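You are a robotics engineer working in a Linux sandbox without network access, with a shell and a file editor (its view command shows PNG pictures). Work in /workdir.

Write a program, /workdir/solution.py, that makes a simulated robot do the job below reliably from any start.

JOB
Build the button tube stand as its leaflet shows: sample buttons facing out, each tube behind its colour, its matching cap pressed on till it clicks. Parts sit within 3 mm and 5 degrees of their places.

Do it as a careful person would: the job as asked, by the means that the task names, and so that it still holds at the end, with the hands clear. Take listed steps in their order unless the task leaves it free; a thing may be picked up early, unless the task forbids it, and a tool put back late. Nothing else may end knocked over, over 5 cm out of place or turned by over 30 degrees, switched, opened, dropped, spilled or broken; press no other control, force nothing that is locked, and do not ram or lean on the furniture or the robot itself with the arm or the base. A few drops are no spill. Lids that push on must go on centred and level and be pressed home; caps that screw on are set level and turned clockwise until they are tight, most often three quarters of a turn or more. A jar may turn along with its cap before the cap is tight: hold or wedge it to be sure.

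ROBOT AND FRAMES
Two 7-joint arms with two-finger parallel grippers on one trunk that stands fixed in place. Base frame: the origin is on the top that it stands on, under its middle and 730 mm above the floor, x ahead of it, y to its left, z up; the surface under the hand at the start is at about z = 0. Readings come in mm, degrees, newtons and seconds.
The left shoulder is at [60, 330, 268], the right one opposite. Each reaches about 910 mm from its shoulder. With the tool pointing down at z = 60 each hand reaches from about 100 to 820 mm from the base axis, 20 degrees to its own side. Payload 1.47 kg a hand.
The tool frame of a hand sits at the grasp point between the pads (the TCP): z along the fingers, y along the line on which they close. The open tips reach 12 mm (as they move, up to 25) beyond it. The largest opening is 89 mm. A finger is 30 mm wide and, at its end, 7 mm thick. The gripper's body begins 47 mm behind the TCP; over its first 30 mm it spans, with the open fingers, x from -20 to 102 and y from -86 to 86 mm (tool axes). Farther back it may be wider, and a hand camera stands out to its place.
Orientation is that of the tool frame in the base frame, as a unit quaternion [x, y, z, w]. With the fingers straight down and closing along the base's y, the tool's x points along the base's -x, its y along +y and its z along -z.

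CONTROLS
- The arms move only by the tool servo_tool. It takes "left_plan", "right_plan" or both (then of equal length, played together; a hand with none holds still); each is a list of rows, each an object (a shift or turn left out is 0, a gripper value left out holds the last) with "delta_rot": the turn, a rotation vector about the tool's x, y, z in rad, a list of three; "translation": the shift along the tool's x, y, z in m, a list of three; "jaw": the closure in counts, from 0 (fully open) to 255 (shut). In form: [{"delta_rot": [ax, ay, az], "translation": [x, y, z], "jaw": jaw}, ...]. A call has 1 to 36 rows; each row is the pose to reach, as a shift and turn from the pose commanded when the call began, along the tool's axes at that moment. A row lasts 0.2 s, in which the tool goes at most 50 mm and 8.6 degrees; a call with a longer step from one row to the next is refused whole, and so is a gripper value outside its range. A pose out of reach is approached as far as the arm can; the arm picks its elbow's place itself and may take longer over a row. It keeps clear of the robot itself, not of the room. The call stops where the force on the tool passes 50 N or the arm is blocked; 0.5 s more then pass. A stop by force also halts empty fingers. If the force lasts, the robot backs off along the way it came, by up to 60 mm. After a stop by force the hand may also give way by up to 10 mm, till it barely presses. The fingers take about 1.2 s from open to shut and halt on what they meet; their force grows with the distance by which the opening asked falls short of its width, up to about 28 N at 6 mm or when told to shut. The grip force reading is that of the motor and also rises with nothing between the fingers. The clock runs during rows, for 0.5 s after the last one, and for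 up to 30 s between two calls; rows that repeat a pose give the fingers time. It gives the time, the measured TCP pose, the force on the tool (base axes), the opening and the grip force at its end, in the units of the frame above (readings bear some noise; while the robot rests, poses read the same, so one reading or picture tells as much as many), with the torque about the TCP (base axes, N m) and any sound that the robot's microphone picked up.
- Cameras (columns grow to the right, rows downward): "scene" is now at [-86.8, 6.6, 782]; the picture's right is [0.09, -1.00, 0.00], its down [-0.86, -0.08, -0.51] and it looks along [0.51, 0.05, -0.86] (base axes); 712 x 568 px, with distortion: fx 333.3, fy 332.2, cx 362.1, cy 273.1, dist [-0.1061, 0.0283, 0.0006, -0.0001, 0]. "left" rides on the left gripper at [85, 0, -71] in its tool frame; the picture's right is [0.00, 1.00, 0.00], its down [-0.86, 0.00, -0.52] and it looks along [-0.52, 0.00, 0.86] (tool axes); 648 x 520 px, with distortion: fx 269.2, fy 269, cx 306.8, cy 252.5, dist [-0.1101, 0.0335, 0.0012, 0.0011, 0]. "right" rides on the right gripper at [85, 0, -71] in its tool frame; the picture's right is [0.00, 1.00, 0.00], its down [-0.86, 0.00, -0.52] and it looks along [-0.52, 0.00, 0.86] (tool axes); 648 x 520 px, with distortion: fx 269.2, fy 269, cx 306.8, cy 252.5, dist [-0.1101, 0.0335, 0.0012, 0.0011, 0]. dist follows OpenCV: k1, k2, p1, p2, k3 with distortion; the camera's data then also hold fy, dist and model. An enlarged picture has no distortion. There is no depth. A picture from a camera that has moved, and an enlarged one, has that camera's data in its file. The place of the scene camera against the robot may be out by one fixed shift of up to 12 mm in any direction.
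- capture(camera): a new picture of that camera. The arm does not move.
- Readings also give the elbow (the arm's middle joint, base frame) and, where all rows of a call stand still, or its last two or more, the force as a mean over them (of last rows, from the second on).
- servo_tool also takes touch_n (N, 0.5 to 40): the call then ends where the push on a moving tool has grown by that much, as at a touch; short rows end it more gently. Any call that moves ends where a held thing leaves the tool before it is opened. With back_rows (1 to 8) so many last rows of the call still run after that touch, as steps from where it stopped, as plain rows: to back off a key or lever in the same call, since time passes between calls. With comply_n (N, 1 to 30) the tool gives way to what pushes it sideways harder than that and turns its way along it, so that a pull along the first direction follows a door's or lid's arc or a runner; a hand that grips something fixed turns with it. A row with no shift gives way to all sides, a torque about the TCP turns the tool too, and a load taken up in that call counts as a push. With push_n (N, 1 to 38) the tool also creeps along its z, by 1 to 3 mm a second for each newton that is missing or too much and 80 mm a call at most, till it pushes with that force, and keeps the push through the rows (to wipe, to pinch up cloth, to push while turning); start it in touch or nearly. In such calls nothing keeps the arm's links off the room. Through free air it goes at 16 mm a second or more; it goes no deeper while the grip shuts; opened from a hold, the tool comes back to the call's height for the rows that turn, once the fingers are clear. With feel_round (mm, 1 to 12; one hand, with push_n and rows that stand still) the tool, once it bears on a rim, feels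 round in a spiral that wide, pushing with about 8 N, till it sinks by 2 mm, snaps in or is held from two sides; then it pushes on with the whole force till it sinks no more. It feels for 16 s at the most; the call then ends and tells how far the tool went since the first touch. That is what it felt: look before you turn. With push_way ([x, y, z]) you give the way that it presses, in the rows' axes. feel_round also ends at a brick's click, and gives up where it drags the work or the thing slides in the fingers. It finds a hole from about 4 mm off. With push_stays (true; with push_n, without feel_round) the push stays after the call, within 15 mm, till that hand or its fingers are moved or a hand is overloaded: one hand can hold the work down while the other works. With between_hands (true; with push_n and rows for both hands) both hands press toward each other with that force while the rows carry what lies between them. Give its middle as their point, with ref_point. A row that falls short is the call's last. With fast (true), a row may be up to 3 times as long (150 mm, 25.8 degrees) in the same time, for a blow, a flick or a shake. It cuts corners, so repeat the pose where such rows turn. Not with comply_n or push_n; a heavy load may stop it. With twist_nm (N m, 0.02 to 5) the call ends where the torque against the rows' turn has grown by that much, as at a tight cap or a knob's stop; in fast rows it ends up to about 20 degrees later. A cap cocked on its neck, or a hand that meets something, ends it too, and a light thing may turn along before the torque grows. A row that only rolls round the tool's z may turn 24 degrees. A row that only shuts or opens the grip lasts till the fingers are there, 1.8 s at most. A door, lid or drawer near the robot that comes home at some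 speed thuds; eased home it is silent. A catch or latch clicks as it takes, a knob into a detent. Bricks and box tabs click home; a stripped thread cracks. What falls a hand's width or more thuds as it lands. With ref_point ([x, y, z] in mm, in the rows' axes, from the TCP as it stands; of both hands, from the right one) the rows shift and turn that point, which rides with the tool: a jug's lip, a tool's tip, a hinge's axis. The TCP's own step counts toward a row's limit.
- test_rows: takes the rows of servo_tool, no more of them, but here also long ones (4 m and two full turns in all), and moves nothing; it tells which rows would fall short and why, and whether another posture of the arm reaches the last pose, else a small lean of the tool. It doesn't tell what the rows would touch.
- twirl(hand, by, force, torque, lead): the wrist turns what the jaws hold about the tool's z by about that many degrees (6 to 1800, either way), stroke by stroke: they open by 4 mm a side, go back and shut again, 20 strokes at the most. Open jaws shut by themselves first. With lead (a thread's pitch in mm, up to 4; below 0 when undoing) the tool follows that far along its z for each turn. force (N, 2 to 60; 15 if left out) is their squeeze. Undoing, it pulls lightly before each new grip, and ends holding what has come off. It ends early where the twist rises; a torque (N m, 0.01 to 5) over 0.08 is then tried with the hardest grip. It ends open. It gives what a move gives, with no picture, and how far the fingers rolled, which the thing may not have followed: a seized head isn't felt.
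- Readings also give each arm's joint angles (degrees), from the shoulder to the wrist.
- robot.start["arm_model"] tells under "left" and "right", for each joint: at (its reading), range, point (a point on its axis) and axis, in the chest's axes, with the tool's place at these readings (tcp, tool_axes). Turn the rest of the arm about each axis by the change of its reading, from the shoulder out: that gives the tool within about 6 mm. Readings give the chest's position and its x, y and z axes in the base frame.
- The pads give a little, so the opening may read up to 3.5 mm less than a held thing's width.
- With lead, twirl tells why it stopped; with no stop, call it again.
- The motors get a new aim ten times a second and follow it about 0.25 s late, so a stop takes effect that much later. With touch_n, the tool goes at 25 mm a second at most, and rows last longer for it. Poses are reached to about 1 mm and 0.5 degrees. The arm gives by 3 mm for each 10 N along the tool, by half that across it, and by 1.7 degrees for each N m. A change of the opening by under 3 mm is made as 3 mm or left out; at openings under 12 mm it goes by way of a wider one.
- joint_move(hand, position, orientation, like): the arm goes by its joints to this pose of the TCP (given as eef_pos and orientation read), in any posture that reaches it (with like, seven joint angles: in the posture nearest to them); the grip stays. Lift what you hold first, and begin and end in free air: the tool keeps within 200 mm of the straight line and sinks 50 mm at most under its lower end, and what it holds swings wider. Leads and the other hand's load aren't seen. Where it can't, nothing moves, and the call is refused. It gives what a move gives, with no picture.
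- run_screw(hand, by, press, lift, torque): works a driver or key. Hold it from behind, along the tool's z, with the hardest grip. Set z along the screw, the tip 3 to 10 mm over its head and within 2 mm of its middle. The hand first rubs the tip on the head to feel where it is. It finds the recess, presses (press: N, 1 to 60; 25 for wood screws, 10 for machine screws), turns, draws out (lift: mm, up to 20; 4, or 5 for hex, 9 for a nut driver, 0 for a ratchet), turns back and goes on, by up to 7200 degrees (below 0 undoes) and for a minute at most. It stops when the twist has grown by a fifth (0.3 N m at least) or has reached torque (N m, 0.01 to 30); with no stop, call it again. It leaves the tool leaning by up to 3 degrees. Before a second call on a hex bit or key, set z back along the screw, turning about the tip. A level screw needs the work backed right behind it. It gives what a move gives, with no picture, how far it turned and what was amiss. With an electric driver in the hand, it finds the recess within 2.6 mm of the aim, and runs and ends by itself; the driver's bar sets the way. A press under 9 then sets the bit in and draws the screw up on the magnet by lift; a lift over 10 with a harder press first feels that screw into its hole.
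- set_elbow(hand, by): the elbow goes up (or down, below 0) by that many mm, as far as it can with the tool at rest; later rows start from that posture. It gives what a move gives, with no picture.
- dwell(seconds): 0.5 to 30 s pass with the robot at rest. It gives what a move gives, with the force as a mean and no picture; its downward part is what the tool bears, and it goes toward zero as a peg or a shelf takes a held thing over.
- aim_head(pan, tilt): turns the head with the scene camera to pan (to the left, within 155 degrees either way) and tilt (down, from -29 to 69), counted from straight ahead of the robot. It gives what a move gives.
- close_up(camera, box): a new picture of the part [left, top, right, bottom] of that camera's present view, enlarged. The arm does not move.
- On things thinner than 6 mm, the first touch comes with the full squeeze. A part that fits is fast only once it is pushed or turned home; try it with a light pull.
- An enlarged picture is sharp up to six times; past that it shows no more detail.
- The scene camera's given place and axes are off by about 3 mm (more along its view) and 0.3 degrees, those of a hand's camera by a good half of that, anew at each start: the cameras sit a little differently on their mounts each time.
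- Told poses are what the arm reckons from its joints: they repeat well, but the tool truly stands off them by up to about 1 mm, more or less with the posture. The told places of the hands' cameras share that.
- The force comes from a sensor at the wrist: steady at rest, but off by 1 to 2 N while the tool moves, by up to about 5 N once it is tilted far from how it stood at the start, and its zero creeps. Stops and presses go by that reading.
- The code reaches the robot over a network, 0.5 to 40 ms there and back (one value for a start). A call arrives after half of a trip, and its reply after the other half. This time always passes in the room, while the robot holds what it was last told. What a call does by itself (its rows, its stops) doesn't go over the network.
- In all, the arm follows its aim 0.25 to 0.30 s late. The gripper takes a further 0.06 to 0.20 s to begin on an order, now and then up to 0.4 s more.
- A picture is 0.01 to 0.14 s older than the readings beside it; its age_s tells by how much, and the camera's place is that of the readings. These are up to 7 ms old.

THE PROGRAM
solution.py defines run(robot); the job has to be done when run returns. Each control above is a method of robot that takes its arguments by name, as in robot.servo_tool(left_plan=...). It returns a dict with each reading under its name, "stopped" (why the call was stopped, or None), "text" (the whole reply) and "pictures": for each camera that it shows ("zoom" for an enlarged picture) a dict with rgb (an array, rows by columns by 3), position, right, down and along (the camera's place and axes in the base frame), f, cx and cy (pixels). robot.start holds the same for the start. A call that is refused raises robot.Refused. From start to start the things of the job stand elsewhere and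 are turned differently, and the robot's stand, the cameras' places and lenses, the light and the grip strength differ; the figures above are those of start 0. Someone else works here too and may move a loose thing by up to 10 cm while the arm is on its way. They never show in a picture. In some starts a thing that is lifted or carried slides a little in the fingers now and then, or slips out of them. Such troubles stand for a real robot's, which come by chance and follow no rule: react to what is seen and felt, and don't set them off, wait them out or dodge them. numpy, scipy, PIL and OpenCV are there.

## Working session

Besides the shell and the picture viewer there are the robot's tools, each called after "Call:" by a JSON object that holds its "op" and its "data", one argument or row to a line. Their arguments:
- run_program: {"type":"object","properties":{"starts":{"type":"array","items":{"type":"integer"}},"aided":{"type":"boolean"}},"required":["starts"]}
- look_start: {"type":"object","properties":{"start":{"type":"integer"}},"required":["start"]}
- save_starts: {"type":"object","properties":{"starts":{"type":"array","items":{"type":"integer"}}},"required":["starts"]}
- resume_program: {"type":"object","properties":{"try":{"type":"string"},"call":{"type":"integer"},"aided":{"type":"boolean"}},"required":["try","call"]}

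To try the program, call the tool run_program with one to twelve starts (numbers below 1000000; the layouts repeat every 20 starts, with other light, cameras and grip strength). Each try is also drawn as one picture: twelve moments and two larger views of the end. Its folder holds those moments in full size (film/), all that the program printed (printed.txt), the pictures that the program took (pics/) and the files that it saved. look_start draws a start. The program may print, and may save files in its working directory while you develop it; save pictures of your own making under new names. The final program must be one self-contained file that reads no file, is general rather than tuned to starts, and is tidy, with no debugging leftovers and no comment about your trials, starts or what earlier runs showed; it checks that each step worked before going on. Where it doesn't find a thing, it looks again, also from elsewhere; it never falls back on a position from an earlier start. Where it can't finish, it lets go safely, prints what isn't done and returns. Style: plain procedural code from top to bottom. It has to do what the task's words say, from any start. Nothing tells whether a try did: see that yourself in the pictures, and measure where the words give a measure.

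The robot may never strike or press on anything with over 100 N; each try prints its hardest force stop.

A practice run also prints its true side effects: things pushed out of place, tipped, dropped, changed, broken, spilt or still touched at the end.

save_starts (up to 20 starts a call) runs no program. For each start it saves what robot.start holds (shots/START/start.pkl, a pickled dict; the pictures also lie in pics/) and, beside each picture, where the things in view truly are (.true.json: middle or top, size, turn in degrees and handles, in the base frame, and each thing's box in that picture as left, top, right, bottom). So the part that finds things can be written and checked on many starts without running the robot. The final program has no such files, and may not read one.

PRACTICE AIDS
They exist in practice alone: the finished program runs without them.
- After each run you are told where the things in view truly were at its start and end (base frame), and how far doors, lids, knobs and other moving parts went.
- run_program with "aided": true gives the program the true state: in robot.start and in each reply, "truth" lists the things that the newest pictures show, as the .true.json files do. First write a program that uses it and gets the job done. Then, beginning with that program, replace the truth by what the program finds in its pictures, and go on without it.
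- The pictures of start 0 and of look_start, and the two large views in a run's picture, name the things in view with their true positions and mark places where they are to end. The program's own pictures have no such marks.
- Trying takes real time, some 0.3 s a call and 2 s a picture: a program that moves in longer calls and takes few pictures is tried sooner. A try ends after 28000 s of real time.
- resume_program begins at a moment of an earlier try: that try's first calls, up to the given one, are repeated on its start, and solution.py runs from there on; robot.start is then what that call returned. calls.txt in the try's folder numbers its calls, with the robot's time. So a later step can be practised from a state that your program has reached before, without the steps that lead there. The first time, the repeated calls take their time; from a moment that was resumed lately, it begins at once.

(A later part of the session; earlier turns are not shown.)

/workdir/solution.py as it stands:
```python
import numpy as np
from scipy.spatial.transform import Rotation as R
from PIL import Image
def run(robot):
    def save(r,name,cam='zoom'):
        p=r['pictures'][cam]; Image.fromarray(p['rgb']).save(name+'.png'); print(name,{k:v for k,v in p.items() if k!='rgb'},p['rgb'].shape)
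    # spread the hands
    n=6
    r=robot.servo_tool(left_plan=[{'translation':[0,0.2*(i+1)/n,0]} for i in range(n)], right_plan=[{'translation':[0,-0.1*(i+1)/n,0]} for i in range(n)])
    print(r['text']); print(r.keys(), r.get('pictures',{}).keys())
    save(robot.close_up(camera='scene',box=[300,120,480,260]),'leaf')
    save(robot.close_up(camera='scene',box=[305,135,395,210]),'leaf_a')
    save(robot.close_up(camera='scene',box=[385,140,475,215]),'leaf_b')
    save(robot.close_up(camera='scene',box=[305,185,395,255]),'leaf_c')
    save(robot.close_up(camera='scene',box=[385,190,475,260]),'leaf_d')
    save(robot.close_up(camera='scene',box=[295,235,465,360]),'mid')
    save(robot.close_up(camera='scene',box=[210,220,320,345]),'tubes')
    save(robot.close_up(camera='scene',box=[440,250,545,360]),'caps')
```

```bash
cd /workdir; ls -R runs/002_start0; cat runs/002_start0/calls.txt; head -30 runs/002_start0/printed.txt | cut -c1-400
```

```text
runs/002_start0:
calls.txt
caps.png
film
film.png
leaf.png
leaf_a.png
leaf_b.png
leaf_c.png
leaf_d.png
mid.png
pics
printed.txt
solution.py
tubes.png

runs/002_start0/film:
00_0s.png
01_0s.png
02_0s.png
03_0s.png
04_0s.png
05_0s.png
06_3s.png
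07_3s.png
08_3s.png
09_3s.png
10_3s.png
11_3s.png

runs/002_start0/pics:
000_left.json
000_left.png
000_right.json
000_right.png
000_scene.json
000_scene.png
002_zoom.json
002_zoom.png
003_zoom.json
003_zoom.png
004_zoom.json
004_zoom.png
005_zoom.json
005_zoom.png
006_zoom.json
006_zoom.png
007_zoom.json
007_zoom.png
008_zoom.json
008_zoom.png
009_zoom.json
009_zoom.png
1 1.8 s servo_tool
2 1.8 s close_up
3 2.0 s close_up
4 2.3 s close_up
5 2.5 s close_up
6 2.7 s close_up
7 3.0 s close_up
8 3.2 s close_up
9 3.4 s close_up
clock: 1.8
left_eef_pos: [363.7, 344.4, 337.1]
left_orientation: [0.0, 1.0, -0.001, 0.0]
left_wrist_force: [-0.2, 0.2, 0.2]
left_moment: [-0.03, -0.02, 0.0]
left_gripper_width: 88.8
left_grasp_force: 0.0
left_joint angles: [49.6, -44.8, -34.2, 128.2, -23.2, 91.0, -156.5]
left_elbow: [-30.9, 483.2, 507.0]
right_eef_pos: [400.6, -330.8, 318.4]
right_orientation: [0.0, 1.0, -0.001, 0.0]
right_wrist_force: [0.0, 0.0, 0.0]
right_moment: [0.0, 0.01, 0.0]
right_gripper_width: 88.8
right_grasp_force: 0.0
right_joint angles: [68.1, -46.5, -46.2, 125.5, -31.6, 90.6, -147.9]
right_elbow: [25.0, -518.0, 496.1]
left joints allow a turn about the tool's z of: [80.0, -360.0]
right joints allow a turn about the tool's z of: [360.0, -70.0]
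chest position: [-0.0, -0.1, 268.2]
chest axes: [[1.0, 0.0001, 0.0], [-0.0001, 1.0, 0.0], [0.0, 0.0, 1.0]]
head pan, tilt: [5.2, 59.4]
dict_keys(['stopped', 'text', 'clock', 'left_eef_pos', 'left_orientation', 'left_wrist_force', 'left_moment', 'left_gripper_width', 'left_grasp_force', 'left_joint angles', 'left_elbow', 'right_eef_pos', 'right_orientation', 'right_wrist_force', 'right_moment', 'right_gripper_width', 'right_grasp_force', 'right_joint angles', 'right_elbow', "left joints allow a turn about the tool's z of", "right 
leaf {'position': array([-86.8,   6.7, 782. ]), 'right': array([ 0.0903, -0.9959,  0.    ]), 'down': array([-0.8572, -0.0777, -0.5091]), 'along': array([ 0.5071,  0.046 , -0.8607]), 'f': 1276.0, 'cx': 244.0, 'cy': 615.5, 'age_s': 0.03} (571, 712, 3)
leaf_a {'position': array([-86.8,   6.7, 782. ]), 'right': array([ 0.0903, -0.9959,  0.    ]), 'down': array([-0.8572, -0.0777, -0.5091]), 'along': array([ 0.5071,  0.046 , -0.8607]), 'f': 2436.8, 'cx': 446.3, 'cy': 1035.7, 'age_s': 0.05} (571, 712, 3)
leaf_b {'position': array([-86.8,   6.7, 782. ]), 'right': array([ 0.0903, -0.9959,  0.    ]), 'down': array([-0.8572, -0.0777, -0.5091]), 'along': array([ 0.5071,  0.046 , -0.8607]), 'f': 2405.5, 'cx': -146.7, 'cy': 993.1, 'age_s': 0.047} (571, 712, 3)
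leaf_c {'position': array([-86.8,   6.7, 782. ]), 'right': array([ 0.0902, -0.9959,  0.    ]), 'down': array([-0.8572, -0.0777, -0.5091]), 'along': array([ 0.5071,  0.0459, -0.8607]), 'f': 2610.3, 'cx': 451.7, 'cy': 706.4, 'age_s': 0.034} (571, 712, 3)
leaf_d {'position': array([-86.8,   6.7, 782. ]), 'right': array([ 0.0902, -0.9959,  0.    ]), 'down': array([-0.8572, -0.0777, -0.5091]), 'along': array([ 0.5071,  0.0459, -0.8607]), 'f': 2573.6, 'cx': -176.8, 'cy': 664.5, 'age_s': 0.021} (571, 712, 3)
mid {'position': array([-86.8,   6.7, 782. ]), 'right': array([ 0.0902, -0.9959,  0.    ]), 'down': array([-0.8572, -0.0777, -0.5091]), 'along': array([ 0.5071,  0.0459, -0.8607]), 'f': 1375.7, 'cx': 279.9, 'cy': 182.3, 'age_s': 0.052} (571, 712, 3)
tubes {'position': array([-86.8,   6.7, 782. ]), 'right': array([ 0.0902, -0.9959,  0.    ]), 'down': array([-0.8572, -0.0777, -0.5091]), 'along': array([ 0.5071,  0.0459, -0.8607]), 'f': 1478.8, 'cx': 795.9, 'cy': 242.4, 'age_s': 0.025} (571, 712, 3)
```

```bash
cd /workdir/runs/002_start0; python3 -c "
from PIL import Image
W=Image.new('RGB',(1424,1142))
for i,n in enumerate(['leaf_a','leaf_b','leaf_c','leaf_d']):
    W.paste(Image.open(n+'.png'),((i%2)*712,(i//2)*571))
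W.save('/workdir/v1.png')
W=Image.new('RGB',(1424,1142))
for i,n in enumerate(['leaf','mid','tubes','caps']):
    W.paste(Image.open(n+'.png'),((i%2)*712,(i//2)*571))
W.save('/workdir/v2.png')
"
```

```text
(no output)
```

View /workdir/v1.png

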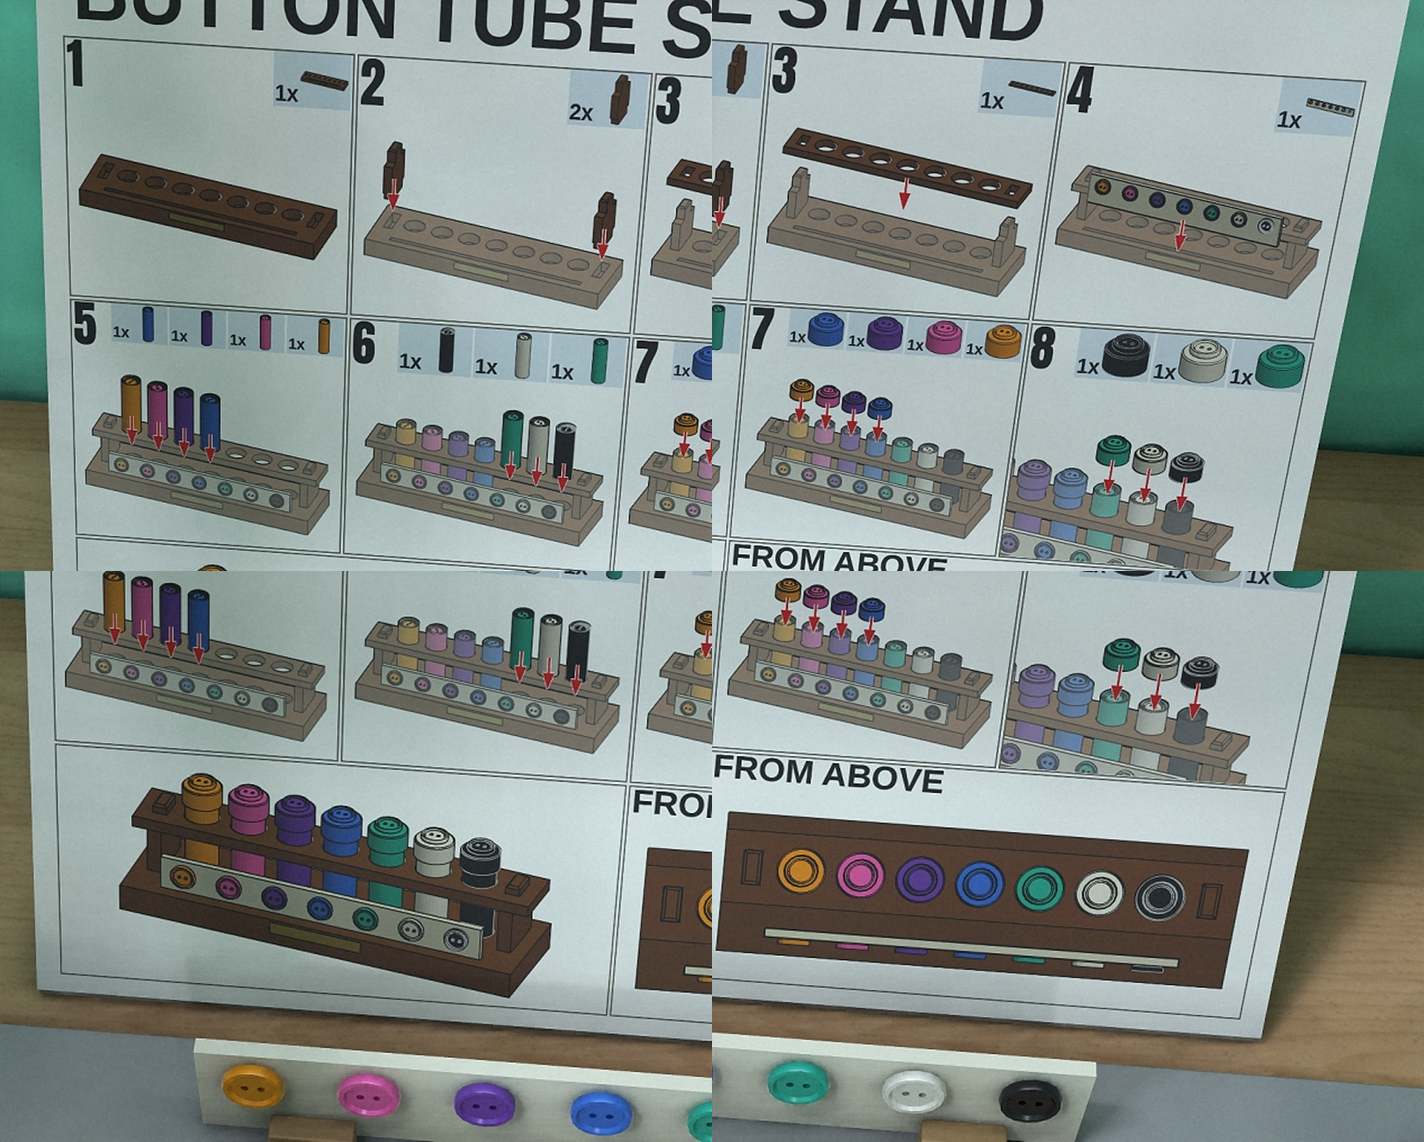

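View /workdir/v2.png

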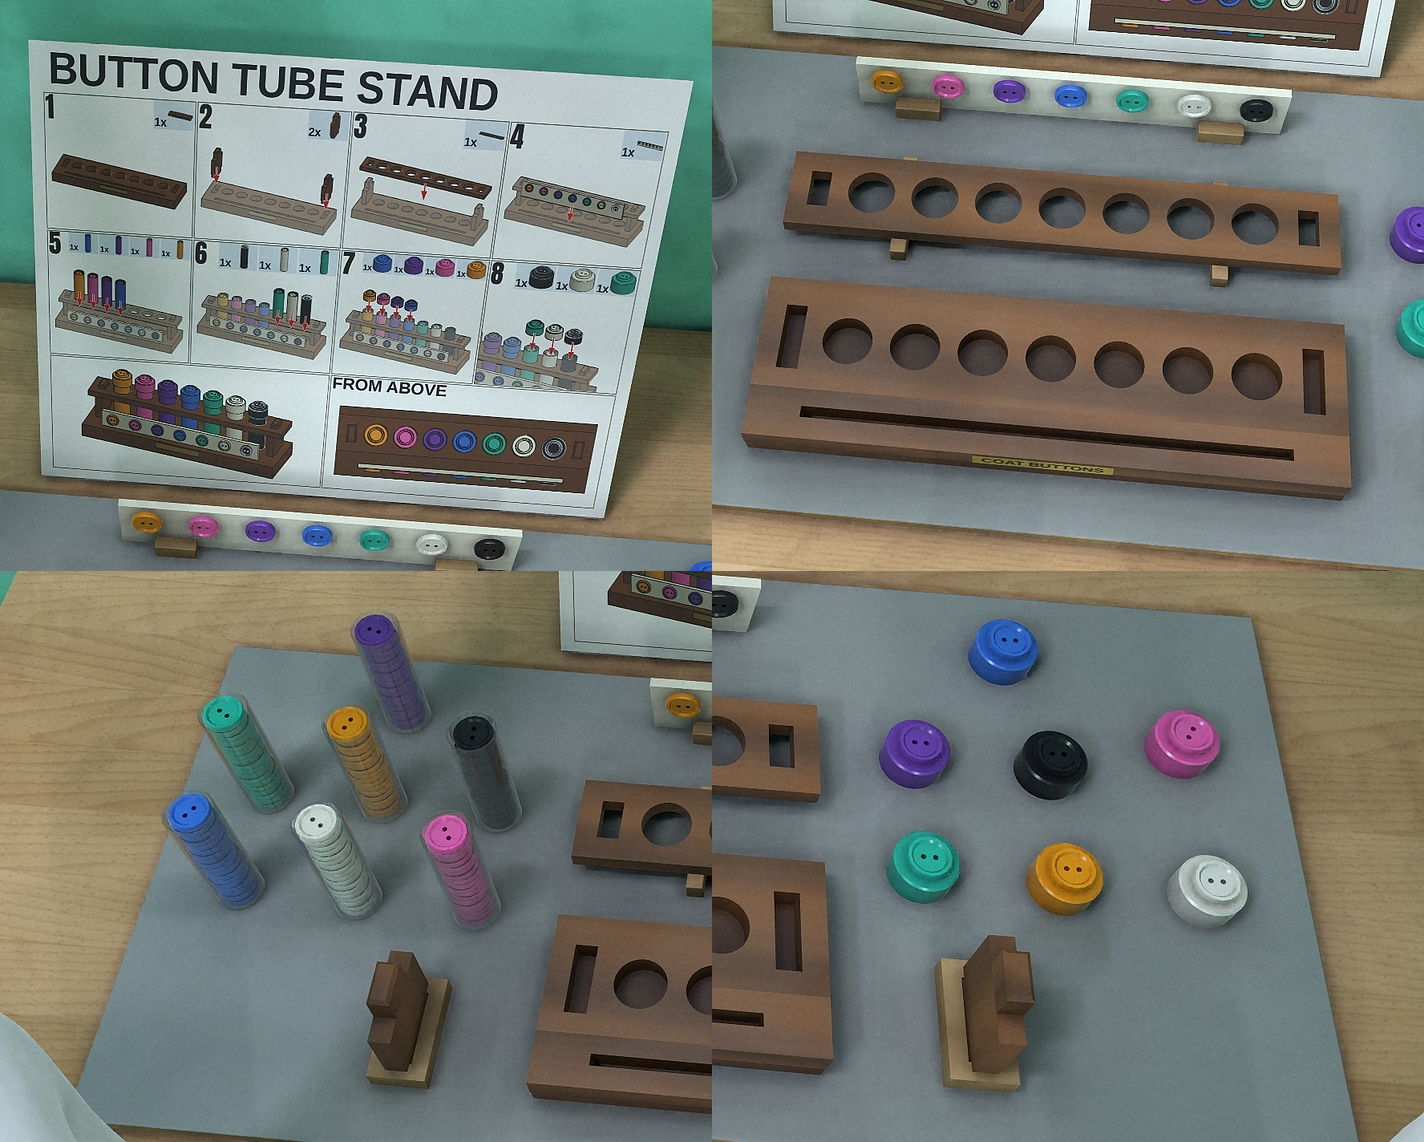

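Call:
{"op": "look_start", "data": {
  "start": 6
}}

```text
clock: 0.0
left_eef_pos: [459.6, -55.4, 255.6]
left_orientation: [0.0, 1.0, 0.0, 0.0]
left_wrist_force: [0.0, 0.0, 0.0]
left_moment: [0.0, 0.0, 0.0]
left_gripper_width: 88.8
left_grasp_force: 0.0
left_joint angles: [39.8, 15.7, 4.8, 92.6, -1.4, 71.7, -135.1]
left_elbow: [157.0, 244.0, 535.9]
right_eef_pos: [186.6, -710.3, 262.7]
right_orientation: [0.0, 1.0, 0.0, 0.0]
right_wrist_force: [0.0, 0.0, 0.0]
right_moment: [0.0, 0.0, 0.0]
right_gripper_width: 88.8
right_grasp_force: 0.1
right_joint angles: [-70.9, -14.4, -0.6, 126.2, -0.2, 68.1, 108.5]
right_elbow: [52.1, -309.0, 564.9]
chest position: [-0.1, 0.1, 268.1]
chest axes: [[1.0, 0.0, 0.0], [0.0, 1.0, 0.0], [0.0, 0.0, 1.0]]
head pan, tilt: [-18.7, 58.5]
pictures: runs/003_start6/pics/000_scene.png, runs/003_start6/pics/000_right.png, runs/003_start6/pics/000_left.png
```

View /workdir/runs/002_start0/film.png

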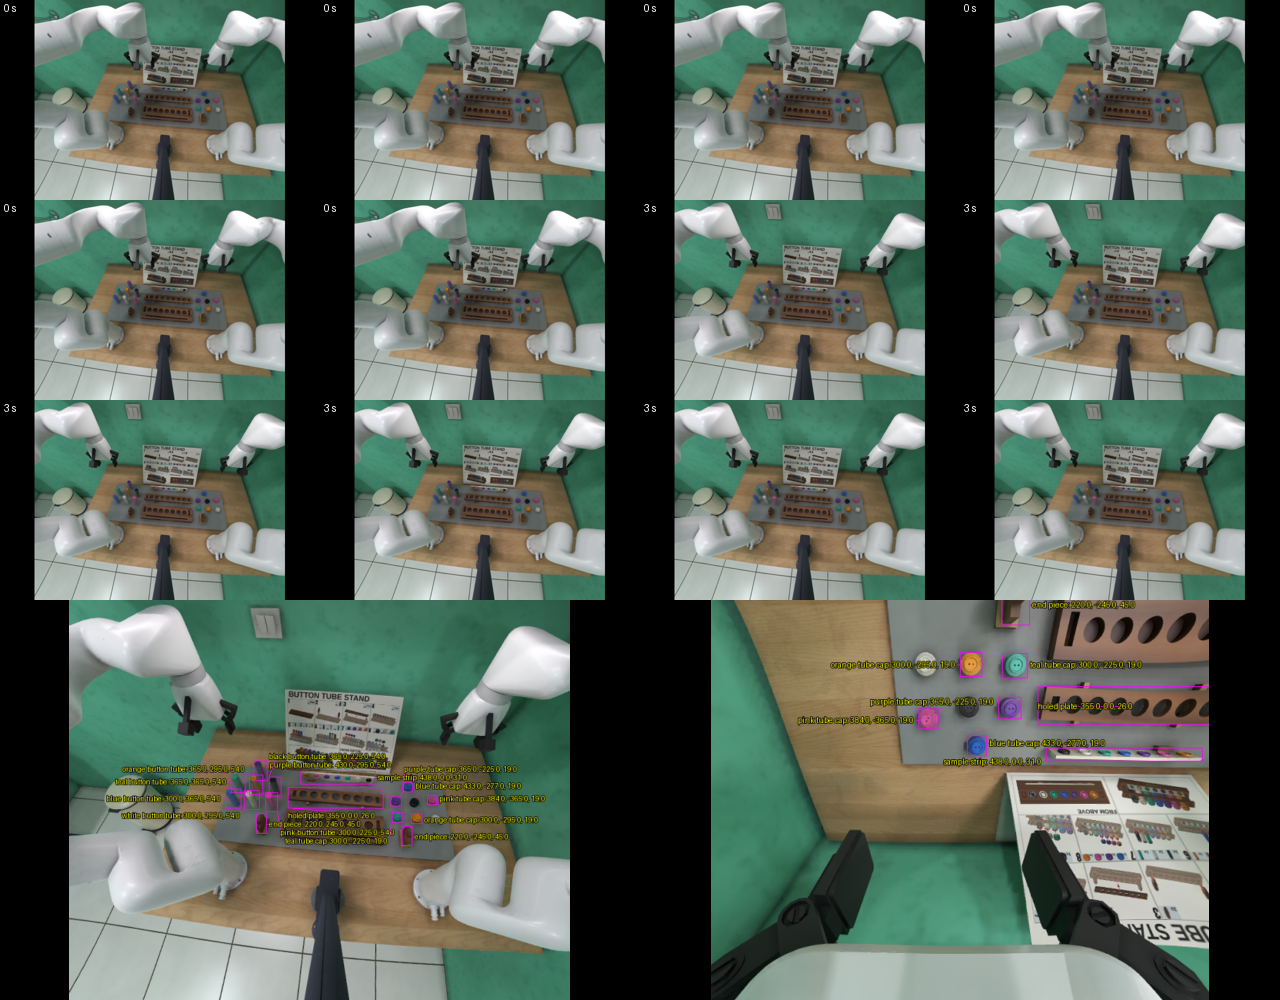

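View /workdir/runs/003_start6/pics/000_scene.png

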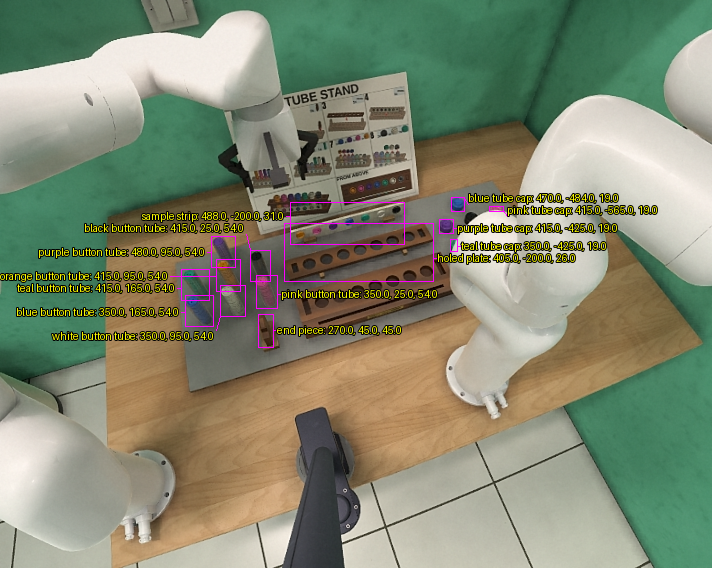

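```bash
cd /workdir; python3 -c "
import json,pickle
import numpy as np
for s in range(20):
    st=pickle.load(open(f'shots/{s}/start.pkl','rb'))
    print(s,st['left_eef_pos'],st['left_orientation'],st['left_joint angles'],'|',st['right_eef_pos'],st['right_orientation'],st['right_joint angles'],st['head pan, tilt'], st['pictures']['scene']['position'],st['pictures']['scene']['f'],st['pictures']['left']['f'],st['pictures']['right']['f'])
"
```

```text
0 [364.0, 144.3, 337.5] [-0.001, 1.0, 0.0, 0.0] [61.4, -26.4, -23.4, 121.8, -10.2, 82.7, -138.4] | [401.3, -230.0, 318.8] [0.0, 1.0, -0.002, 0.001] [76.7, -37.6, -44.2, 124.0, -25.4, 85.5, -138.7] [5.2, 59.4] [-86.8   6.6 782. ] 333.3 269.2 269.2
1 [423.4, 186.4, 256.3] [0.0, 1.0, 0.0, 0.0] [73.5, -23.9, -45.2, 128.3, -17.9, 70.0, -142.9] | [382.1, -85.8, 319.7] [0.0, 1.0, 0.0, 0.0] [45.8, -14.8, -7.5, 117.1, -2.0, 77.5, -141.1] [7.5, 58.6] [-86.2   9.7 782.9] 345.3 269.2 269.2
2 [372.3, 121.4, 308.5] [-0.001, 1.0, 0.0, 0.0] [60.9, -22.0, -22.6, 123.7, -8.5, 77.0, -138.3] | [364.1, -143.9, 347.5] [0.0, 1.0, 0.0, 0.0] [59.2, -25.7, -21.4, 120.1, -9.2, 84.1, -139.4] [1.7, 59.7] [-87.    2.2 781.6] 325.5 269.2 269.2
3 [365.9, 138.9, 359.4] [0.001, 1.0, 0.0, 0.0] [61.1, -24.7, -22.4, 117.3, -9.2, 85.9, -138.8] | [354.9, -165.0, 323.8] [-0.002, 1.0, 0.0, 0.0] [60.1, -30.7, -23.5, 126.9, -11.9, 81.8, -138.9] [0.4, 60.4] [-8.800e+01  5.000e-01  7.806e+02] 363.3 269.2 269.2
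4 [375.7, 110.6, 311.1] [0.0, 1.0, 0.0, 0.0] [60.4, -20.0, -21.6, 121.8, -7.4, 77.0, -138.3] | [415.8, -202.5, 277.2] [-0.002, 1.0, 0.0, 0.001] [79.7, -32.2, -48.8, 127.2, -24.4, 76.5, -138.4] [4.9, 60.3] [-87.9   6.1 780.8] 361.9 269.2 269.2
5 [420.1, 193.4, 290.4] [0.0, 1.0, 0.001, 0.0] [72.2, -25.9, -42.7, 124.4, -17.9, 76.0, -143.1] | [460.6, -167.9, 255.4] [0.001, 1.0, 0.0, 0.0] [97.8, -24.2, -66.5, 120.3, -23.4, 71.4, -138.7] [6.1, 58.9] [-86.3   7.9 782.6] 418.4 269.2 269.2
6 [459.6, -55.4, 255.6] [0.0, 1.0, 0.0, 0.0] [39.8, 15.7, 4.8, 92.6, -1.4, 71.7, -135.1] | [186.6, -710.3, 262.7] [0.0, 1.0, 0.0, 0.0] [-70.9, -14.4, -0.6, 126.2, -0.2, 68.1, 108.5] [-18.7, 58.5] [-89.3 -23.9 783.1] 397.1 269.2 269.2
7 [462.1, 28.1, 318.5] [0.0, 1.0, 0.0, 0.0] [23.7, 4.7, 13.9, 96.7, -1.1, 78.7, -142.3] | [400.2, -418.5, 350.1] [0.0, 1.0, 0.0, 0.0] [-61.6, -31.5, 34.5, 119.9, 17.2, 87.1, 147.9] [-15.2, 58.6] [-88.1 -19.5 782.9] 352.9 269.2 269.2
8 [372.7, 119.1, 312.4] [0.0, 1.0, 0.0, 0.0] [61.0, -21.7, -22.5, 122.8, -8.3, 77.5, -138.3] | [405.0, -224.1, 293.6] [0.0, 1.0, -0.001, 0.0] [77.8, -37.2, -46.5, 127.2, -26.4, 81.4, -138.0] [4.8, 61.5] [-89.6   5.9 779.4] 338.0 269.2 269.2
9 [354.1, 166.4, 321.0] [0.0, 1.0, 0.0, -0.001] [61.7, -31.3, -24.8, 127.5, -12.7, 81.6, -138.0] | [344.8, -186.1, 354.4] [0.001, 1.0, -0.001, -0.001] [61.5, -34.6, -24.2, 123.9, -13.5, 88.3, -138.3] [1.5, 60.6] [-88.2   1.9 780.5] 384.6 269.2 269.2
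10 [456.7, 74.2, 258.1] [0.0, 1.0, 0.0, 0.0] [26.4, -0.6, 6.4, 112.6, 0.1, 68.0, -147.2] | [382.9, -259.9, 329.0] [-0.002, 1.0, 0.0, 0.001] [72.8, -43.6, -41.1, 125.9, -27.1, 89.8, -139.5] [-6.4, 59.4] [-87.   -8.2 782. ] 412.1 269.2 269.2
11 [461.9, -15.6, 344.3] [-0.001, 1.0, 0.0, -0.001] [30.7, 10.9, 11.5, 84.6, -2.1, 84.7, -137.8] | [360.2, -530.4, 317.0] [0.002, 1.0, 0.001, 0.001] [-54.4, -24.3, 16.6, 124.8, 7.0, 78.6, 139.7] [-13.3, 58.2] [-87.  -17.3 783.5] 360.8 269.2 269.2
12 [530.0, -28.2, 264.6] [0.0, 1.0, 0.0, 0.0] [25.0, 23.9, 16.2, 80.3, -6.7, 76.6, -138.6] | [186.5, -710.0, 277.8] [0.0, 1.0, 0.0, 0.0] [-71.7, -14.8, 0.1, 124.1, 0.0, 70.7, 108.4] [-19.8, 58.3] [-89.6 -25.3 783.3] 372.1 269.2 269.2
13 [421.3, 191.8, 274.3] [0.0, 1.0, 0.0, 0.0] [38.4, -18.2, -15.4, 127.1, -5.1, 70.6, -154.6] | [368.4, -132.0, 311.0] [-0.001, 1.0, 0.0, 0.0] [63.2, -24.6, -24.9, 124.7, -10.3, 78.0, -137.6] [0.6, 61.2] [-8.890e+01  7.000e-01  7.797e+02] 308.9 269.2 269.2
14 [372.7, 120.9, 335.8] [-0.001, 1.0, -0.001, 0.0] [60.9, -21.8, -22.0, 119.1, -8.1, 81.3, -138.4] | [409.2, -217.2, 274.0] [0.0, 1.0, 0.001, 0.0] [78.2, -35.4, -48.2, 129.2, -26.2, 77.4, -138.1] [5.2, 60.7] [-88.6   6.4 780.2] 320.9 269.2 269.2
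15 [376.9, 105.3, 313.0] [0.0, 1.0, 0.0, 0.0] [49.9, -18.1, -12.5, 120.9, -3.9, 76.8, -141.1] | [339.1, -195.8, 342.3] [0.0, 1.0, 0.0, 0.0] [62.6, -37.6, -25.5, 127.4, -15.3, 87.5, -137.4] [-0.4, 60.8] [-8.840e+01 -6.000e-01  7.802e+02] 339.0 269.2 269.2
16 [462.2, -31.7, 329.8] [-0.001, 1.0, 0.0, 0.001] [35.3, 12.6, 7.7, 84.7, -1.7, 82.7, -136.8] | [336.2, -364.5, 344.7] [0.001, 1.0, 0.001, -0.001] [-53.0, -46.9, 28.2, 130.2, 20.3, 92.9, 148.3] [-15.5, 59.4] [-89.3 -19.6 781.9] 348.1 269.2 269.2
17 [364.9, 139.7, 324.9] [0.002, 1.0, 0.0, 0.0] [61.4, -25.7, -23.3, 123.5, -10.0, 80.6, -138.4] | [422.9, -188.5, 287.0] [-0.001, 1.0, 0.0, 0.0] [81.1, -28.8, -49.1, 123.9, -22.0, 76.9, -139.1] [5.7, 60.5] [-88.3   7.1 780.6] 305.5 269.2 269.2
18 [383.2, 82.3, 359.5] [-0.002, 1.0, 0.001, -0.001] [42.2, -13.4, -4.1, 109.3, -0.9, 84.2, -141.5] | [342.4, -310.4, 356.2] [-0.001, 1.0, -0.001, 0.0] [66.0, -52.6, -35.0, 126.5, -27.6, 99.3, -142.0] [-10.9, 58.4] [-86.6 -14.1 783.2] 335.4 269.2 269.2
19 [431.0, 168.2, 296.4] [0.0, 1.0, 0.0, 0.0] [39.5, -14.8, -14.2, 120.6, -3.7, 73.8, -153.1] | [414.0, -207.7, 303.3] [0.0, 1.0, 0.001, 0.001] [79.9, -33.6, -47.3, 123.8, -24.3, 81.2, -138.2] [3.1, 60.5] [-88.2   3.8 780.5] 382.9 269.2 269.2
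```

```bash
mkdir -p /workdir/dev; cd /workdir; cat > dev/xlib.py <<'EOF'
import numpy as np, pickle, time
from scipy.spatial.transform import Rotation as Rot
from PIL import Image
R0=np.diag([-1.,1.,-1.])
S={}
def down(yaw): return Rot.from_euler('z',yaw,degrees=True).as_matrix()@R0
def pose(h):
    r=S['now']; return np.array(r[h+'_eef_pos'],float), Rot.from_quat(r[h+'_orientation']).as_matrix()
def call(name,**k):
    r=getattr(S['robot'],name)(**k)
    if 'left_eef_pos' in r: S['now']=r
    return r
def move(h,p,Rm=None,step=40,jaw=None,hold=0,**k):
    p0,Ra=pose(h)
    if Rm is None: Rm=Ra
    if np.isscalar(Rm): Rm=down(Rm)
    d=Ra.T@(np.array(p,float)-p0); w=Rot.from_matrix(Ra.T@Rm).as_rotvec()
    n=int(max(1,np.ceil(np.linalg.norm(d)/step),np.ceil(np.degrees(np.linalg.norm(w))/8)))
    rows=[{'translation':list(d*min(i+1,n)/n/1000),'delta_rot':list(w*min(i+1,n)/n)} for i in range(n+hold)]
    if jaw is not None: rows[0]['jaw']=jaw
    r=call('servo_tool',**{h+'_plan':rows},**k)
    show(h,p)
    return r
def show(h,p=None):
    r=S['now']; q,Rm=pose(h)
    e=Rot.from_matrix(Rm@R0.T).as_euler('xyz',degrees=True)
    print(h,'t',r['clock'],'goal',None if p is None else np.round(p,1),'at',q,np.round(e,2),'F',r[h+'_wrist_force'],'M',r[h+'_moment'],'w',r[h+'_gripper_width'],r[h+'_grasp_force'],'J',r[h+'_joint angles'],'stop',r['stopped'],{k:v for k,v in r.items() if 'sound' in k or 'heard' in k})
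def jaw(h,j,n=1):
    r=call('servo_tool',**{h+'_plan':[{'jaw':j}]*n}); show(h); return r
def snap(cam,name,box=None):
    r=call('capture',camera=cam) if box is None else call('close_up',camera=cam,box=[float(b) for b in box])
    p=dict(r['pictures'][cam if box is None else 'zoom'])
    if cam!='scene': p['tcp'],p['R']=pose(cam); p['width']=S['now'][cam+'_gripper_width']
    p['cam']=cam
    pickle.dump(p,open(name+'.pkl','wb')); Image.fromarray(p['rgb']).save(name+'.png')
    return p
def jmove(h,p,yaw):
    s=1 if h=='left' else -1
    j1=-s*np.degrees(np.arctan2(p[1]-s*330,p[0]-60))
    j7=(j1-180+s*yaw+180)%360-180
    r=call('joint_move',hand=h,position=[float(v) for v in p],orientation=list(Rot.from_matrix(down(yaw)).as_quat()),like=[j1,-15,0,110,0,80,j7])
    show(h,p); return r
def init(robot):
    S['robot']=robot; S['now']=robot.start
EOF
cat > dev/e1.py <<'EOF'
def run(robot):
    init(robot)
    jmove('right',[300,-450,330],-90)
    jmove('left',[300,60,250],0)
    print(S['now']['text'])
    h='left'
    r=call('capture',camera=h); print(r.keys()); print(r['text'])
    k=0
    for p,yaw in [([300,0,170],0),([300,100,110],0),([300,-100,110],0),([240,40,130],90),([240,200,130],90),([170,0,170],180),([170,100,110],180),([300,0,170],180)]:
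        move(h,[p[0],p[1],200],yaw)
        move(h,p,yaw)
        snap(h,f'v{k}_full')
        snap(h,f'v{k}_a',[40,0,340,240])
        snap(h,f'v{k}_b',[280,0,580,240])
        k+=1
    move(h,[300,0,250],90)
    for j in [0,60,120,180,255]:
        jaw(h,j)
        snap(h,f'f{j}',[150,250,470,506])
EOF
cat dev/xlib.py dev/e1.py > solution.py
```

```text
(no output)
```

Call:
{"op": "run_program", "data": {
  "starts": [0]
}}

```text
start 0: the program ran to its end; ended at 41 s after 54 calls; force stops 0; side effects: none; picture: runs/004_start0/film.png
truly, at the start (base frame, mm): holed plate middle [355.0, 0.0, 26.0], turned -90.0 degrees; sample strip middle [438.0, 0.0, 31.0], turned -90.0 degrees; end piece middle [220.0, 245.0, 45.0], turned -90.0 degrees; end piece middle [220.0, -245.0, 45.0], turned -90.0 degrees; orange button tube middle [365.0, 295.0, 54.0], turned -90.0 degrees; pink button tube middle [300.0, 225.0, 54.0], turned -90.0 degrees; purple button tube middle [430.0, 295.0, 54.0], turned -90.0 degrees; blue button tube middle [300.0, 365.0, 54.0], turned -90.0 degrees; teal button tube middle [365.0, 365.0, 54.0], turned -90.0 degrees; white button tube middle [300.0, 295.0, 54.0], turned -90.0 degrees; black button tube middle [365.0, 225.0, 54.0], turned -90.0 degrees; orange tube cap middle [300.0, -295.0, 19.0], turned -90.0 degrees; pink tube cap middle [384.0, -365.0, 19.0], turned 150.0 degrees; purple tube cap middle [365.0, -225.0, 19.0], turned -90.0 degrees; blue tube cap middle [433.0, -277.0, 19.0], turned 91.0 degrees; teal tube cap middle [300.0, -225.0, 19.0], turned -90.0 degrees
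truly, at the end (base frame, mm): holed plate middle [355.0, 0.0, 26.0], turned -90.0 degrees; sample strip middle [438.0, 0.0, 31.0], turned -90.0 degrees; end piece middle [220.0, 245.0, 45.0], turned -90.0 degrees; end piece middle [220.0, -245.0, 45.0], turned -90.0 degrees; orange button tube middle [365.0, 295.0, 54.0], turned -90.0 degrees; pink button tube middle [300.0, 225.0, 54.0], turned -90.0 degrees; purple button tube middle [430.0, 295.0, 54.0], turned -90.0 degrees; blue button tube middle [300.0, 365.0, 54.0], turned -90.0 degrees; teal button tube middle [365.0, 365.0, 54.0], turned -90.0 degrees; white button tube middle [300.0, 295.0, 54.0], turned -90.0 degrees; black button tube middle [365.0, 225.0, 54.0], turned -90.0 degrees; orange tube cap middle [300.0, -295.0, 19.0], turned -90.0 degrees; pink tube cap middle [384.0, -365.0, 19.0], turned 150.0 degrees; purple tube cap middle [365.0, -225.0, 19.0], turned -90.0 degrees; blue tube cap middle [433.0, -277.0, 19.0], turned 91.0 degrees; teal tube cap middle [300.0, -225.0, 19.0], turned -90.0 degrees
.4, 72.2, -41.5] stop None {}
left t 20.0 goal [240 200 130] at [240.  200.5 130.9] [ 0.4  -0.41 90.16] F [0.1, -0.4, 0.6] M [0.06, 0.01, 0.01] w 88.8 0.0 J [52.1, -48.9, -18.4, 170.7, -16.3, 58.3, -41.3] stop None {}
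left t 23.6 goal [170   0 200] at [ 1.690e+02 -1.000e-01  1.992e+02] [-1.2000e-01  3.4000e-01  1.7966e+02] F [0.5, 0.1, -0.1] M [-0.02, 0.08, -0.01] w 88.8 0.0 J [49.1, -23.6, 21.3, 143.4, 9.2, 59.0, 63.7] stop None {}
left t 24.4 goal [170   0 170] at [ 1.707e+02 -1.000e-01  1.706e+02] [-0.0000e+00 -1.1000e-01 -1.7977e+02] F [0.2, 0.1, -0.2] M [-0.02, 0.04, 0.0] w 88.8 0.0 J [48.7, -20.8, 21.9, 146.2, 9.6, 53.7, 63.8] stop None {}
left t 26.2 goal [170 100 200] at [169.6  99.7 199.3] [   0.46   -0.   -179.89] F [0.0, -0.2, 0.1] M [0.01, -0.02, -0.02] w 88.8 0.1 J [50.6, -45.3, 12.4, 158.2, 9.8, 66.4, 55.6] stop None {}
left t 27.4 goal [170 100 110] at [170.2 100.9 110.3] [  -0.34    0.   -179.89] F [0.1, -0.3, 0.0] M [0.05, 0.01, -0.01] w 88.8 0.1 J [50.5, -35.0, 16.0, 167.9, 12.3, 47.1, 55.4] stop None {}
left t 29.8 goal [300   0 200] at [300.1  -0.6 200.3] [  -0.23    0.   -179.89] F [0.4, -0.2, 0.0] M [0.03, 0.07, 0.0] w 88.8 0.1 J [40.3, -9.9, 13.2, 132.1, 2.5, 57.7, 52.1] stop None {}
left t 30.6 goal [300   0 170] at [2.999e+02 2.000e-01 1.702e+02] [2.3000e-01 1.2000e-01 1.7966e+02] F [-0.4, -0.3, 0.0] M [0.04, -0.08, -0.01] w 88.8 0.1 J [40.2, -7.9, 13.4, 135.5, 2.5, 52.0, 51.6] stop None {}
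left t 34.2 goal [300   0 250] at [299.9  -0.4 249.3] [ 0.   -0.16 90.  ] F [0.3, -0.1, -0.2] M [0.02, 0.05, 0.0] w 88.8 0.1 J [46.7, -12.5, 6.8, 126.5, 1.5, 66.0, -37.2] stop None {}
left t 35.0 goal None at [299.9  -0.5 249.4] [-0.   -0.16 90.16] F [0.1, 0.2, -0.2] M [-0.03, 0.02, 0.01] w 88.8 0.0 J [46.7, -12.4, 6.9, 126.4, 1.5, 66.1, -37.0] stop None {}
left t 36.6 goal None at [299.9  -0.5 249.4] [-0.   -0.16 90.16] F [0.1, 0.1, -0.2] M [-0.02, 0.02, 0.0] w 68.1 0.1 J [46.7, -12.4, 6.9, 126.4, 1.5, 66.1, -37.0] stop None {}
left t 38.0 goal None at [299.9  -0.5 249.3] [-0.   -0.16 90.16] F [0.1, 0.1, -0.2] M [-0.02, 0.02, 0.0] w 46.7 0.1 J [46.7, -12.4, 6.9, 126.4, 1.5, 66.1, -37.0] stop None {}
left t 39.4 goal None at [299.9  -0.5 249.3] [-0.   -0.16 90.16] F [0.2, 0.1, -0.2] M [-0.02, 0.02, 0.0] w 26.0 0.0 J [46.7, -12.4, 6.9, 126.4, 1.5, 66.0, -37.0] stop None {}
left t 40.8 goal None at [299.9  -0.5 249.3] [-0.   -0.16 90.16] F [0.2, 0.1, -0.2] M [-0.03, 0.04, 0.01] w 0.0 22.9 J [46.7, -12.4, 6.9, 126.4, 1.5, 66.0, -37.0] stop None {}
```

```bash
cd /workdir; d=$(ls -d runs/* | tail -1); cat $d/printed.txt | cut -c1-330
```

```text
right t 2.8 goal [ 300 -450  330] at [ 300.1 -449.5  329.8] [  0.     0.16 -90.  ] F [0.4, 0.0, -0.1] M [0.01, 0.06, 0.0] w 88.8 0.0 J [-23.9, -41.4, -1.8, 135.2, -1.1, 86.3, -115.3] stop None {}
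left t 3.8 goal [300  60 250] at [299.4  59.9 249.5] [ 0.23 -0.    0.11] F [0.4, -0.2, 0.2] M [0.0, 0.06, -0.01] w 88.8 0.2 J [65.6, -22.6, -15.0, 134.8, -6.3, 67.4, -125.8] stop None {}
clock: 3.8
left_eef_pos: [299.4, 59.9, 249.5]
left_orientation: [-0.001, 1.0, 0.002, 0.0]
left_wrist_force: [0.4, -0.2, 0.2]
left_moment: [0.0, 0.06, -0.01]
left_gripper_width: 88.8
left_grasp_force: 0.2
left_joint angles: [65.6, -22.6, -15.0, 134.8, -6.3, 67.4, -125.8]
left_elbow: [44.9, 395.0, 558.0]
right_eef_pos: [300.2, -449.7, 329.9]
right_orientation: [0.707, 0.708, 0.001, -0.002]
right_wrist_force: [0.2, 0.0, -0.2]
right_moment: [0.0, 0.03, 0.0]
right_gripper_width: 88.8
right_grasp_force: 0.2
right_joint angles: [-23.8, -41.3, -1.9, 135.2, -1.1, 86.3, -115.3]
right_elbow: [-82.0, -269.0, 523.1]
chest position: [-0.0, -0.1, 268.2]
chest axes: [[1.0, 0.0, 0.0], [0.0, 1.0, 0.0], [0.0, 0.0, 1.0]]
head pan, tilt: [5.2, 59.4]
dict_keys(['stopped', 'text', 'taken', 'pictures'])
taken
left t 4.8 goal [300   0 200] at [300.7  -0.5 200.2] [ 0.11 -0.    0.11] F [0.2, -0.4, 0.4] M [0.05, 0.04, 0.0] w 88.8 0.0 J [67.9, -9.9, -13.4, 132.0, -2.8, 57.7, -123.8] stop None {}
left t 5.6 goal [300   0 170] at [ 3.001e+02 -3.000e-01  1.708e+02] [-0.23 -0.12 -0.46] F [-0.2, -0.1, 0.4] M [-0.01, 0.0, 0.0] w 88.8 0.1 J [67.7, -7.9, -13.4, 135.4, -2.3, 52.1, -124.7] stop None {}
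left t 7.4 goal [300 100 200] at [298.8 100.6 199. ] [-0.23  0.23  0.46] F [0.3, 0.0, 0.2] M [-0.02, 0.04, 0.0] w 88.8 0.0 J [61.3, -26.5, -16.4, 146.2, -8.1, 59.6, -128.9] stop None {}
left t 8.6 goal [300 100 110] at [300.8 100.6 110.5] [ 0.23  0.   -0.11] F [0.2, -0.1, -0.1] M [0.01, 0.03, -0.01] w 88.8 0.0 J [61.5, -16.0, -18.4, 154.0, -7.8, 41.6, -130.5] stop None {}
left t 11.1 goal [ 300 -100  200] at [ 299.4 -101.1  200.8] [ 0.11 -0.11 -0.11] F [-0.3, -0.2, 0.1] M [0.02, -0.06, 0.0] w 88.8 0.1 J [68.8, 6.0, -8.1, 114.5, 0.8, 59.6, -119.8] stop None {}
left t 12.3 goal [ 300 -100  110] at [300.3 -99.6 109.8] [-0.11 -0.11 -0.11] F [0.6, -0.3, 0.2] M [0.05, 0.1, 0.02] w 88.8 0.1 J [70.9, 13.3, -10.4, 121.4, 3.3, 45.4, -121.7] stop None {}
left t 15.9 goal [240  40 200] at [239.2  40.4 199.4] [8.000e-02 2.400e-01 9.016e+01] F [0.4, -0.4, 0.4] M [0.06, 0.06, 0.01] w 88.8 0.1 J [66.6, -23.9, -7.9, 144.9, -3.5, 58.6, -28.6] stop None {}
left t 16.9 goal [240  40 130] at [240.7  40.3 130.2] [ 0.16 -0.16 90.24] F [0.1, -0.4, 0.7] M [0.05, 0.03, 0.0] w 88.8 0.1 J [66.1, -16.3, -8.1, 151.0, -3.1, 45.4, -29.4] stop None {}
left t 19.1 goal [240 200 200] at [239.9 199.8 199.2] [-0.24  0.4  89.59] F [-0.2, -0.1, -0.1] M [0.01, -0.04, 0.0] w 88.8 0.0 J [53.9, -55.4, -15.7, 162.3, -13.4, 72.2, -41.5] stop None {}
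left t 20.0 goal [240 200 130] at [240.  200.5 130.9] [ 0.4  -0.41 90.16] F [0.1, -0.4, 0.6] M [0.06, 0.01, 0.01] w 88.8 0.0 J [52.1, -48.9, -18.4, 170.7, -16.3, 58.3, -41.3] stop None {}
left t 23.6 goal [170   0 200] at [ 1.690e+02 -1.000e-01  1.992e+02] [-1.2000e-01  3.4000e-01  1.7966e+02] F [0.5, 0.1, -0.1] M [-0.02, 0.08, -0.01] w 88.8 0.0 J [49.1, -23.6, 21.3, 143.4, 9.2, 59.0, 63.7] stop None {}
left t 24.4 goal [170   0 170] at [ 1.707e+02 -1.000e-01  1.706e+02] [-0.0000e+00 -1.1000e-01 -1.7977e+02] F [0.2, 0.1, -0.2] M [-0.02, 0.04, 0.0] w 88.8 0.0 J [48.7, -20.8, 21.9, 146.2, 9.6, 53.7, 63.8] stop None {}
left t 26.2 goal [170 100 200] at [169.6  99.7 199.3] [   0.46   -0.   -179.89] F [0.0, -0.2, 0.1] M [0.01, -0.02, -0.02] w 88.8 0.1 J [50.6, -45.3, 12.4, 158.2, 9.8, 66.4, 55.6] stop None {}
left t 27.4 goal [170 100 110] at [170.2 100.9 110.3] [  -0.34    0.   -179.89] F [0.1, -0.3, 0.0] M [0.05, 0.01, -0.01] w 88.8 0.1 J [50.5, -35.0, 16.0, 167.9, 12.3, 47.1, 55.4] stop None {}
left t 29.8 goal [300   0 200] at [300.1  -0.6 200.3] [  -0.23    0.   -179.89] F [0.4, -0.2, 0.0] M [0.03, 0.07, 0.0] w 88.8 0.1 J [40.3, -9.9, 13.2, 132.1, 2.5, 57.7, 52.1] stop None {}
left t 30.6 goal [300   0 170] at [2.999e+02 2.000e-01 1.702e+02] [2.3000e-01 1.2000e-01 1.7966e+02] F [-0.4, -0.3, 0.0] M [0.04, -0.08, -0.01] w 88.8 0.1 J [40.2, -7.9, 13.4, 135.5, 2.5, 52.0, 51.6] stop None {}
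left t 34.2 goal [300   0 250] at [299.9  -0.4 249.3] [ 0.   -0.16 90.  ] F [0.3, -0.1, -0.2] M [0.02, 0.05, 0.0] w 88.8 0.1 J [46.7, -12.5, 6.8, 126.5, 1.5, 66.0, -37.2] stop None {}
left t 35.0 goal None at [299.9  -0.5 249.4] [-0.   -0.16 90.16] F [0.1, 0.2, -0.2] M [-0.03, 0.02, 0.01] w 88.8 0.0 J [46.7, -12.4, 6.9, 126.4, 1.5, 66.1, -37.0] stop None {}
left t 36.6 goal None at [299.9  -0.5 249.4] [-0.   -0.16 90.16] F [0.1, 0.1, -0.2] M [-0.02, 0.02, 0.0] w 68.1 0.1 J [46.7, -12.4, 6.9, 126.4, 1.5, 66.1, -37.0] stop None {}
left t 38.0 goal None at [299.9  -0.5 249.3] [-0.   -0.16 90.16] F [0.1, 0.1, -0.2] M [-0.02, 0.02, 0.0] w 46.7 0.1 J [46.7, -12.4, 6.9, 126.4, 1.5, 66.1, -37.0] stop None {}
left t 39.4 goal None at [299.9  -0.5 249.3] [-0.   -0.16 90.16] F [0.2, 0.1, -0.2] M [-0.02, 0.02, 0.0] w 26.0 0.0 J [46.7, -12.4, 6.9, 126.4, 1.5, 66.0, -37.0] stop None {}
left t 40.8 goal None at [299.9  -0.5 249.3] [-0.   -0.16 90.16] F [0.2, 0.1, -0.2] M [-0.03, 0.04, 0.01] w 0.0 22.9 J [46.7, -12.4, 6.9, 126.4, 1.5, 66.0, -37.0] stop None {}
```

```bash
cd /workdir; cat > dev/mont.py <<'EOF'
import sys
from PIL import Image
def mont(files,cols,out,w=None):
    ims=[Image.open(f).convert('RGB') for f in files]
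    if w: ims=[i.resize((w,int(i.height*w/i.width)),Image.LANCZOS) for i in ims]
    W=max(i.width for i in ims);H=max(i.height for i in ims)
    M=Image.new('RGB',(W*cols,H*((len(ims)+cols-1)//cols)))
    for k,i in enumerate(ims): M.paste(i,((k%cols)*W,(k//cols)*H))
    M.save(out)
if __name__=='__main__':
    mont(sys.argv[3:],int(sys.argv[1]),'/workdir/v.png',int(sys.argv[2]) or None)
EOF
cd runs/004_start0; python3 ../../dev/mont.py 3 0 v0_full.png v1_full.png v3_full.png v4_full.png v6_full.png v7_full.png; cp ../../v.png ../../v1.png; python3 ../../dev/mont.py 3 0 v1_a.png v1_b.png v4_a.png f0.png f120.png f255.png
```

```text
(no output)
```

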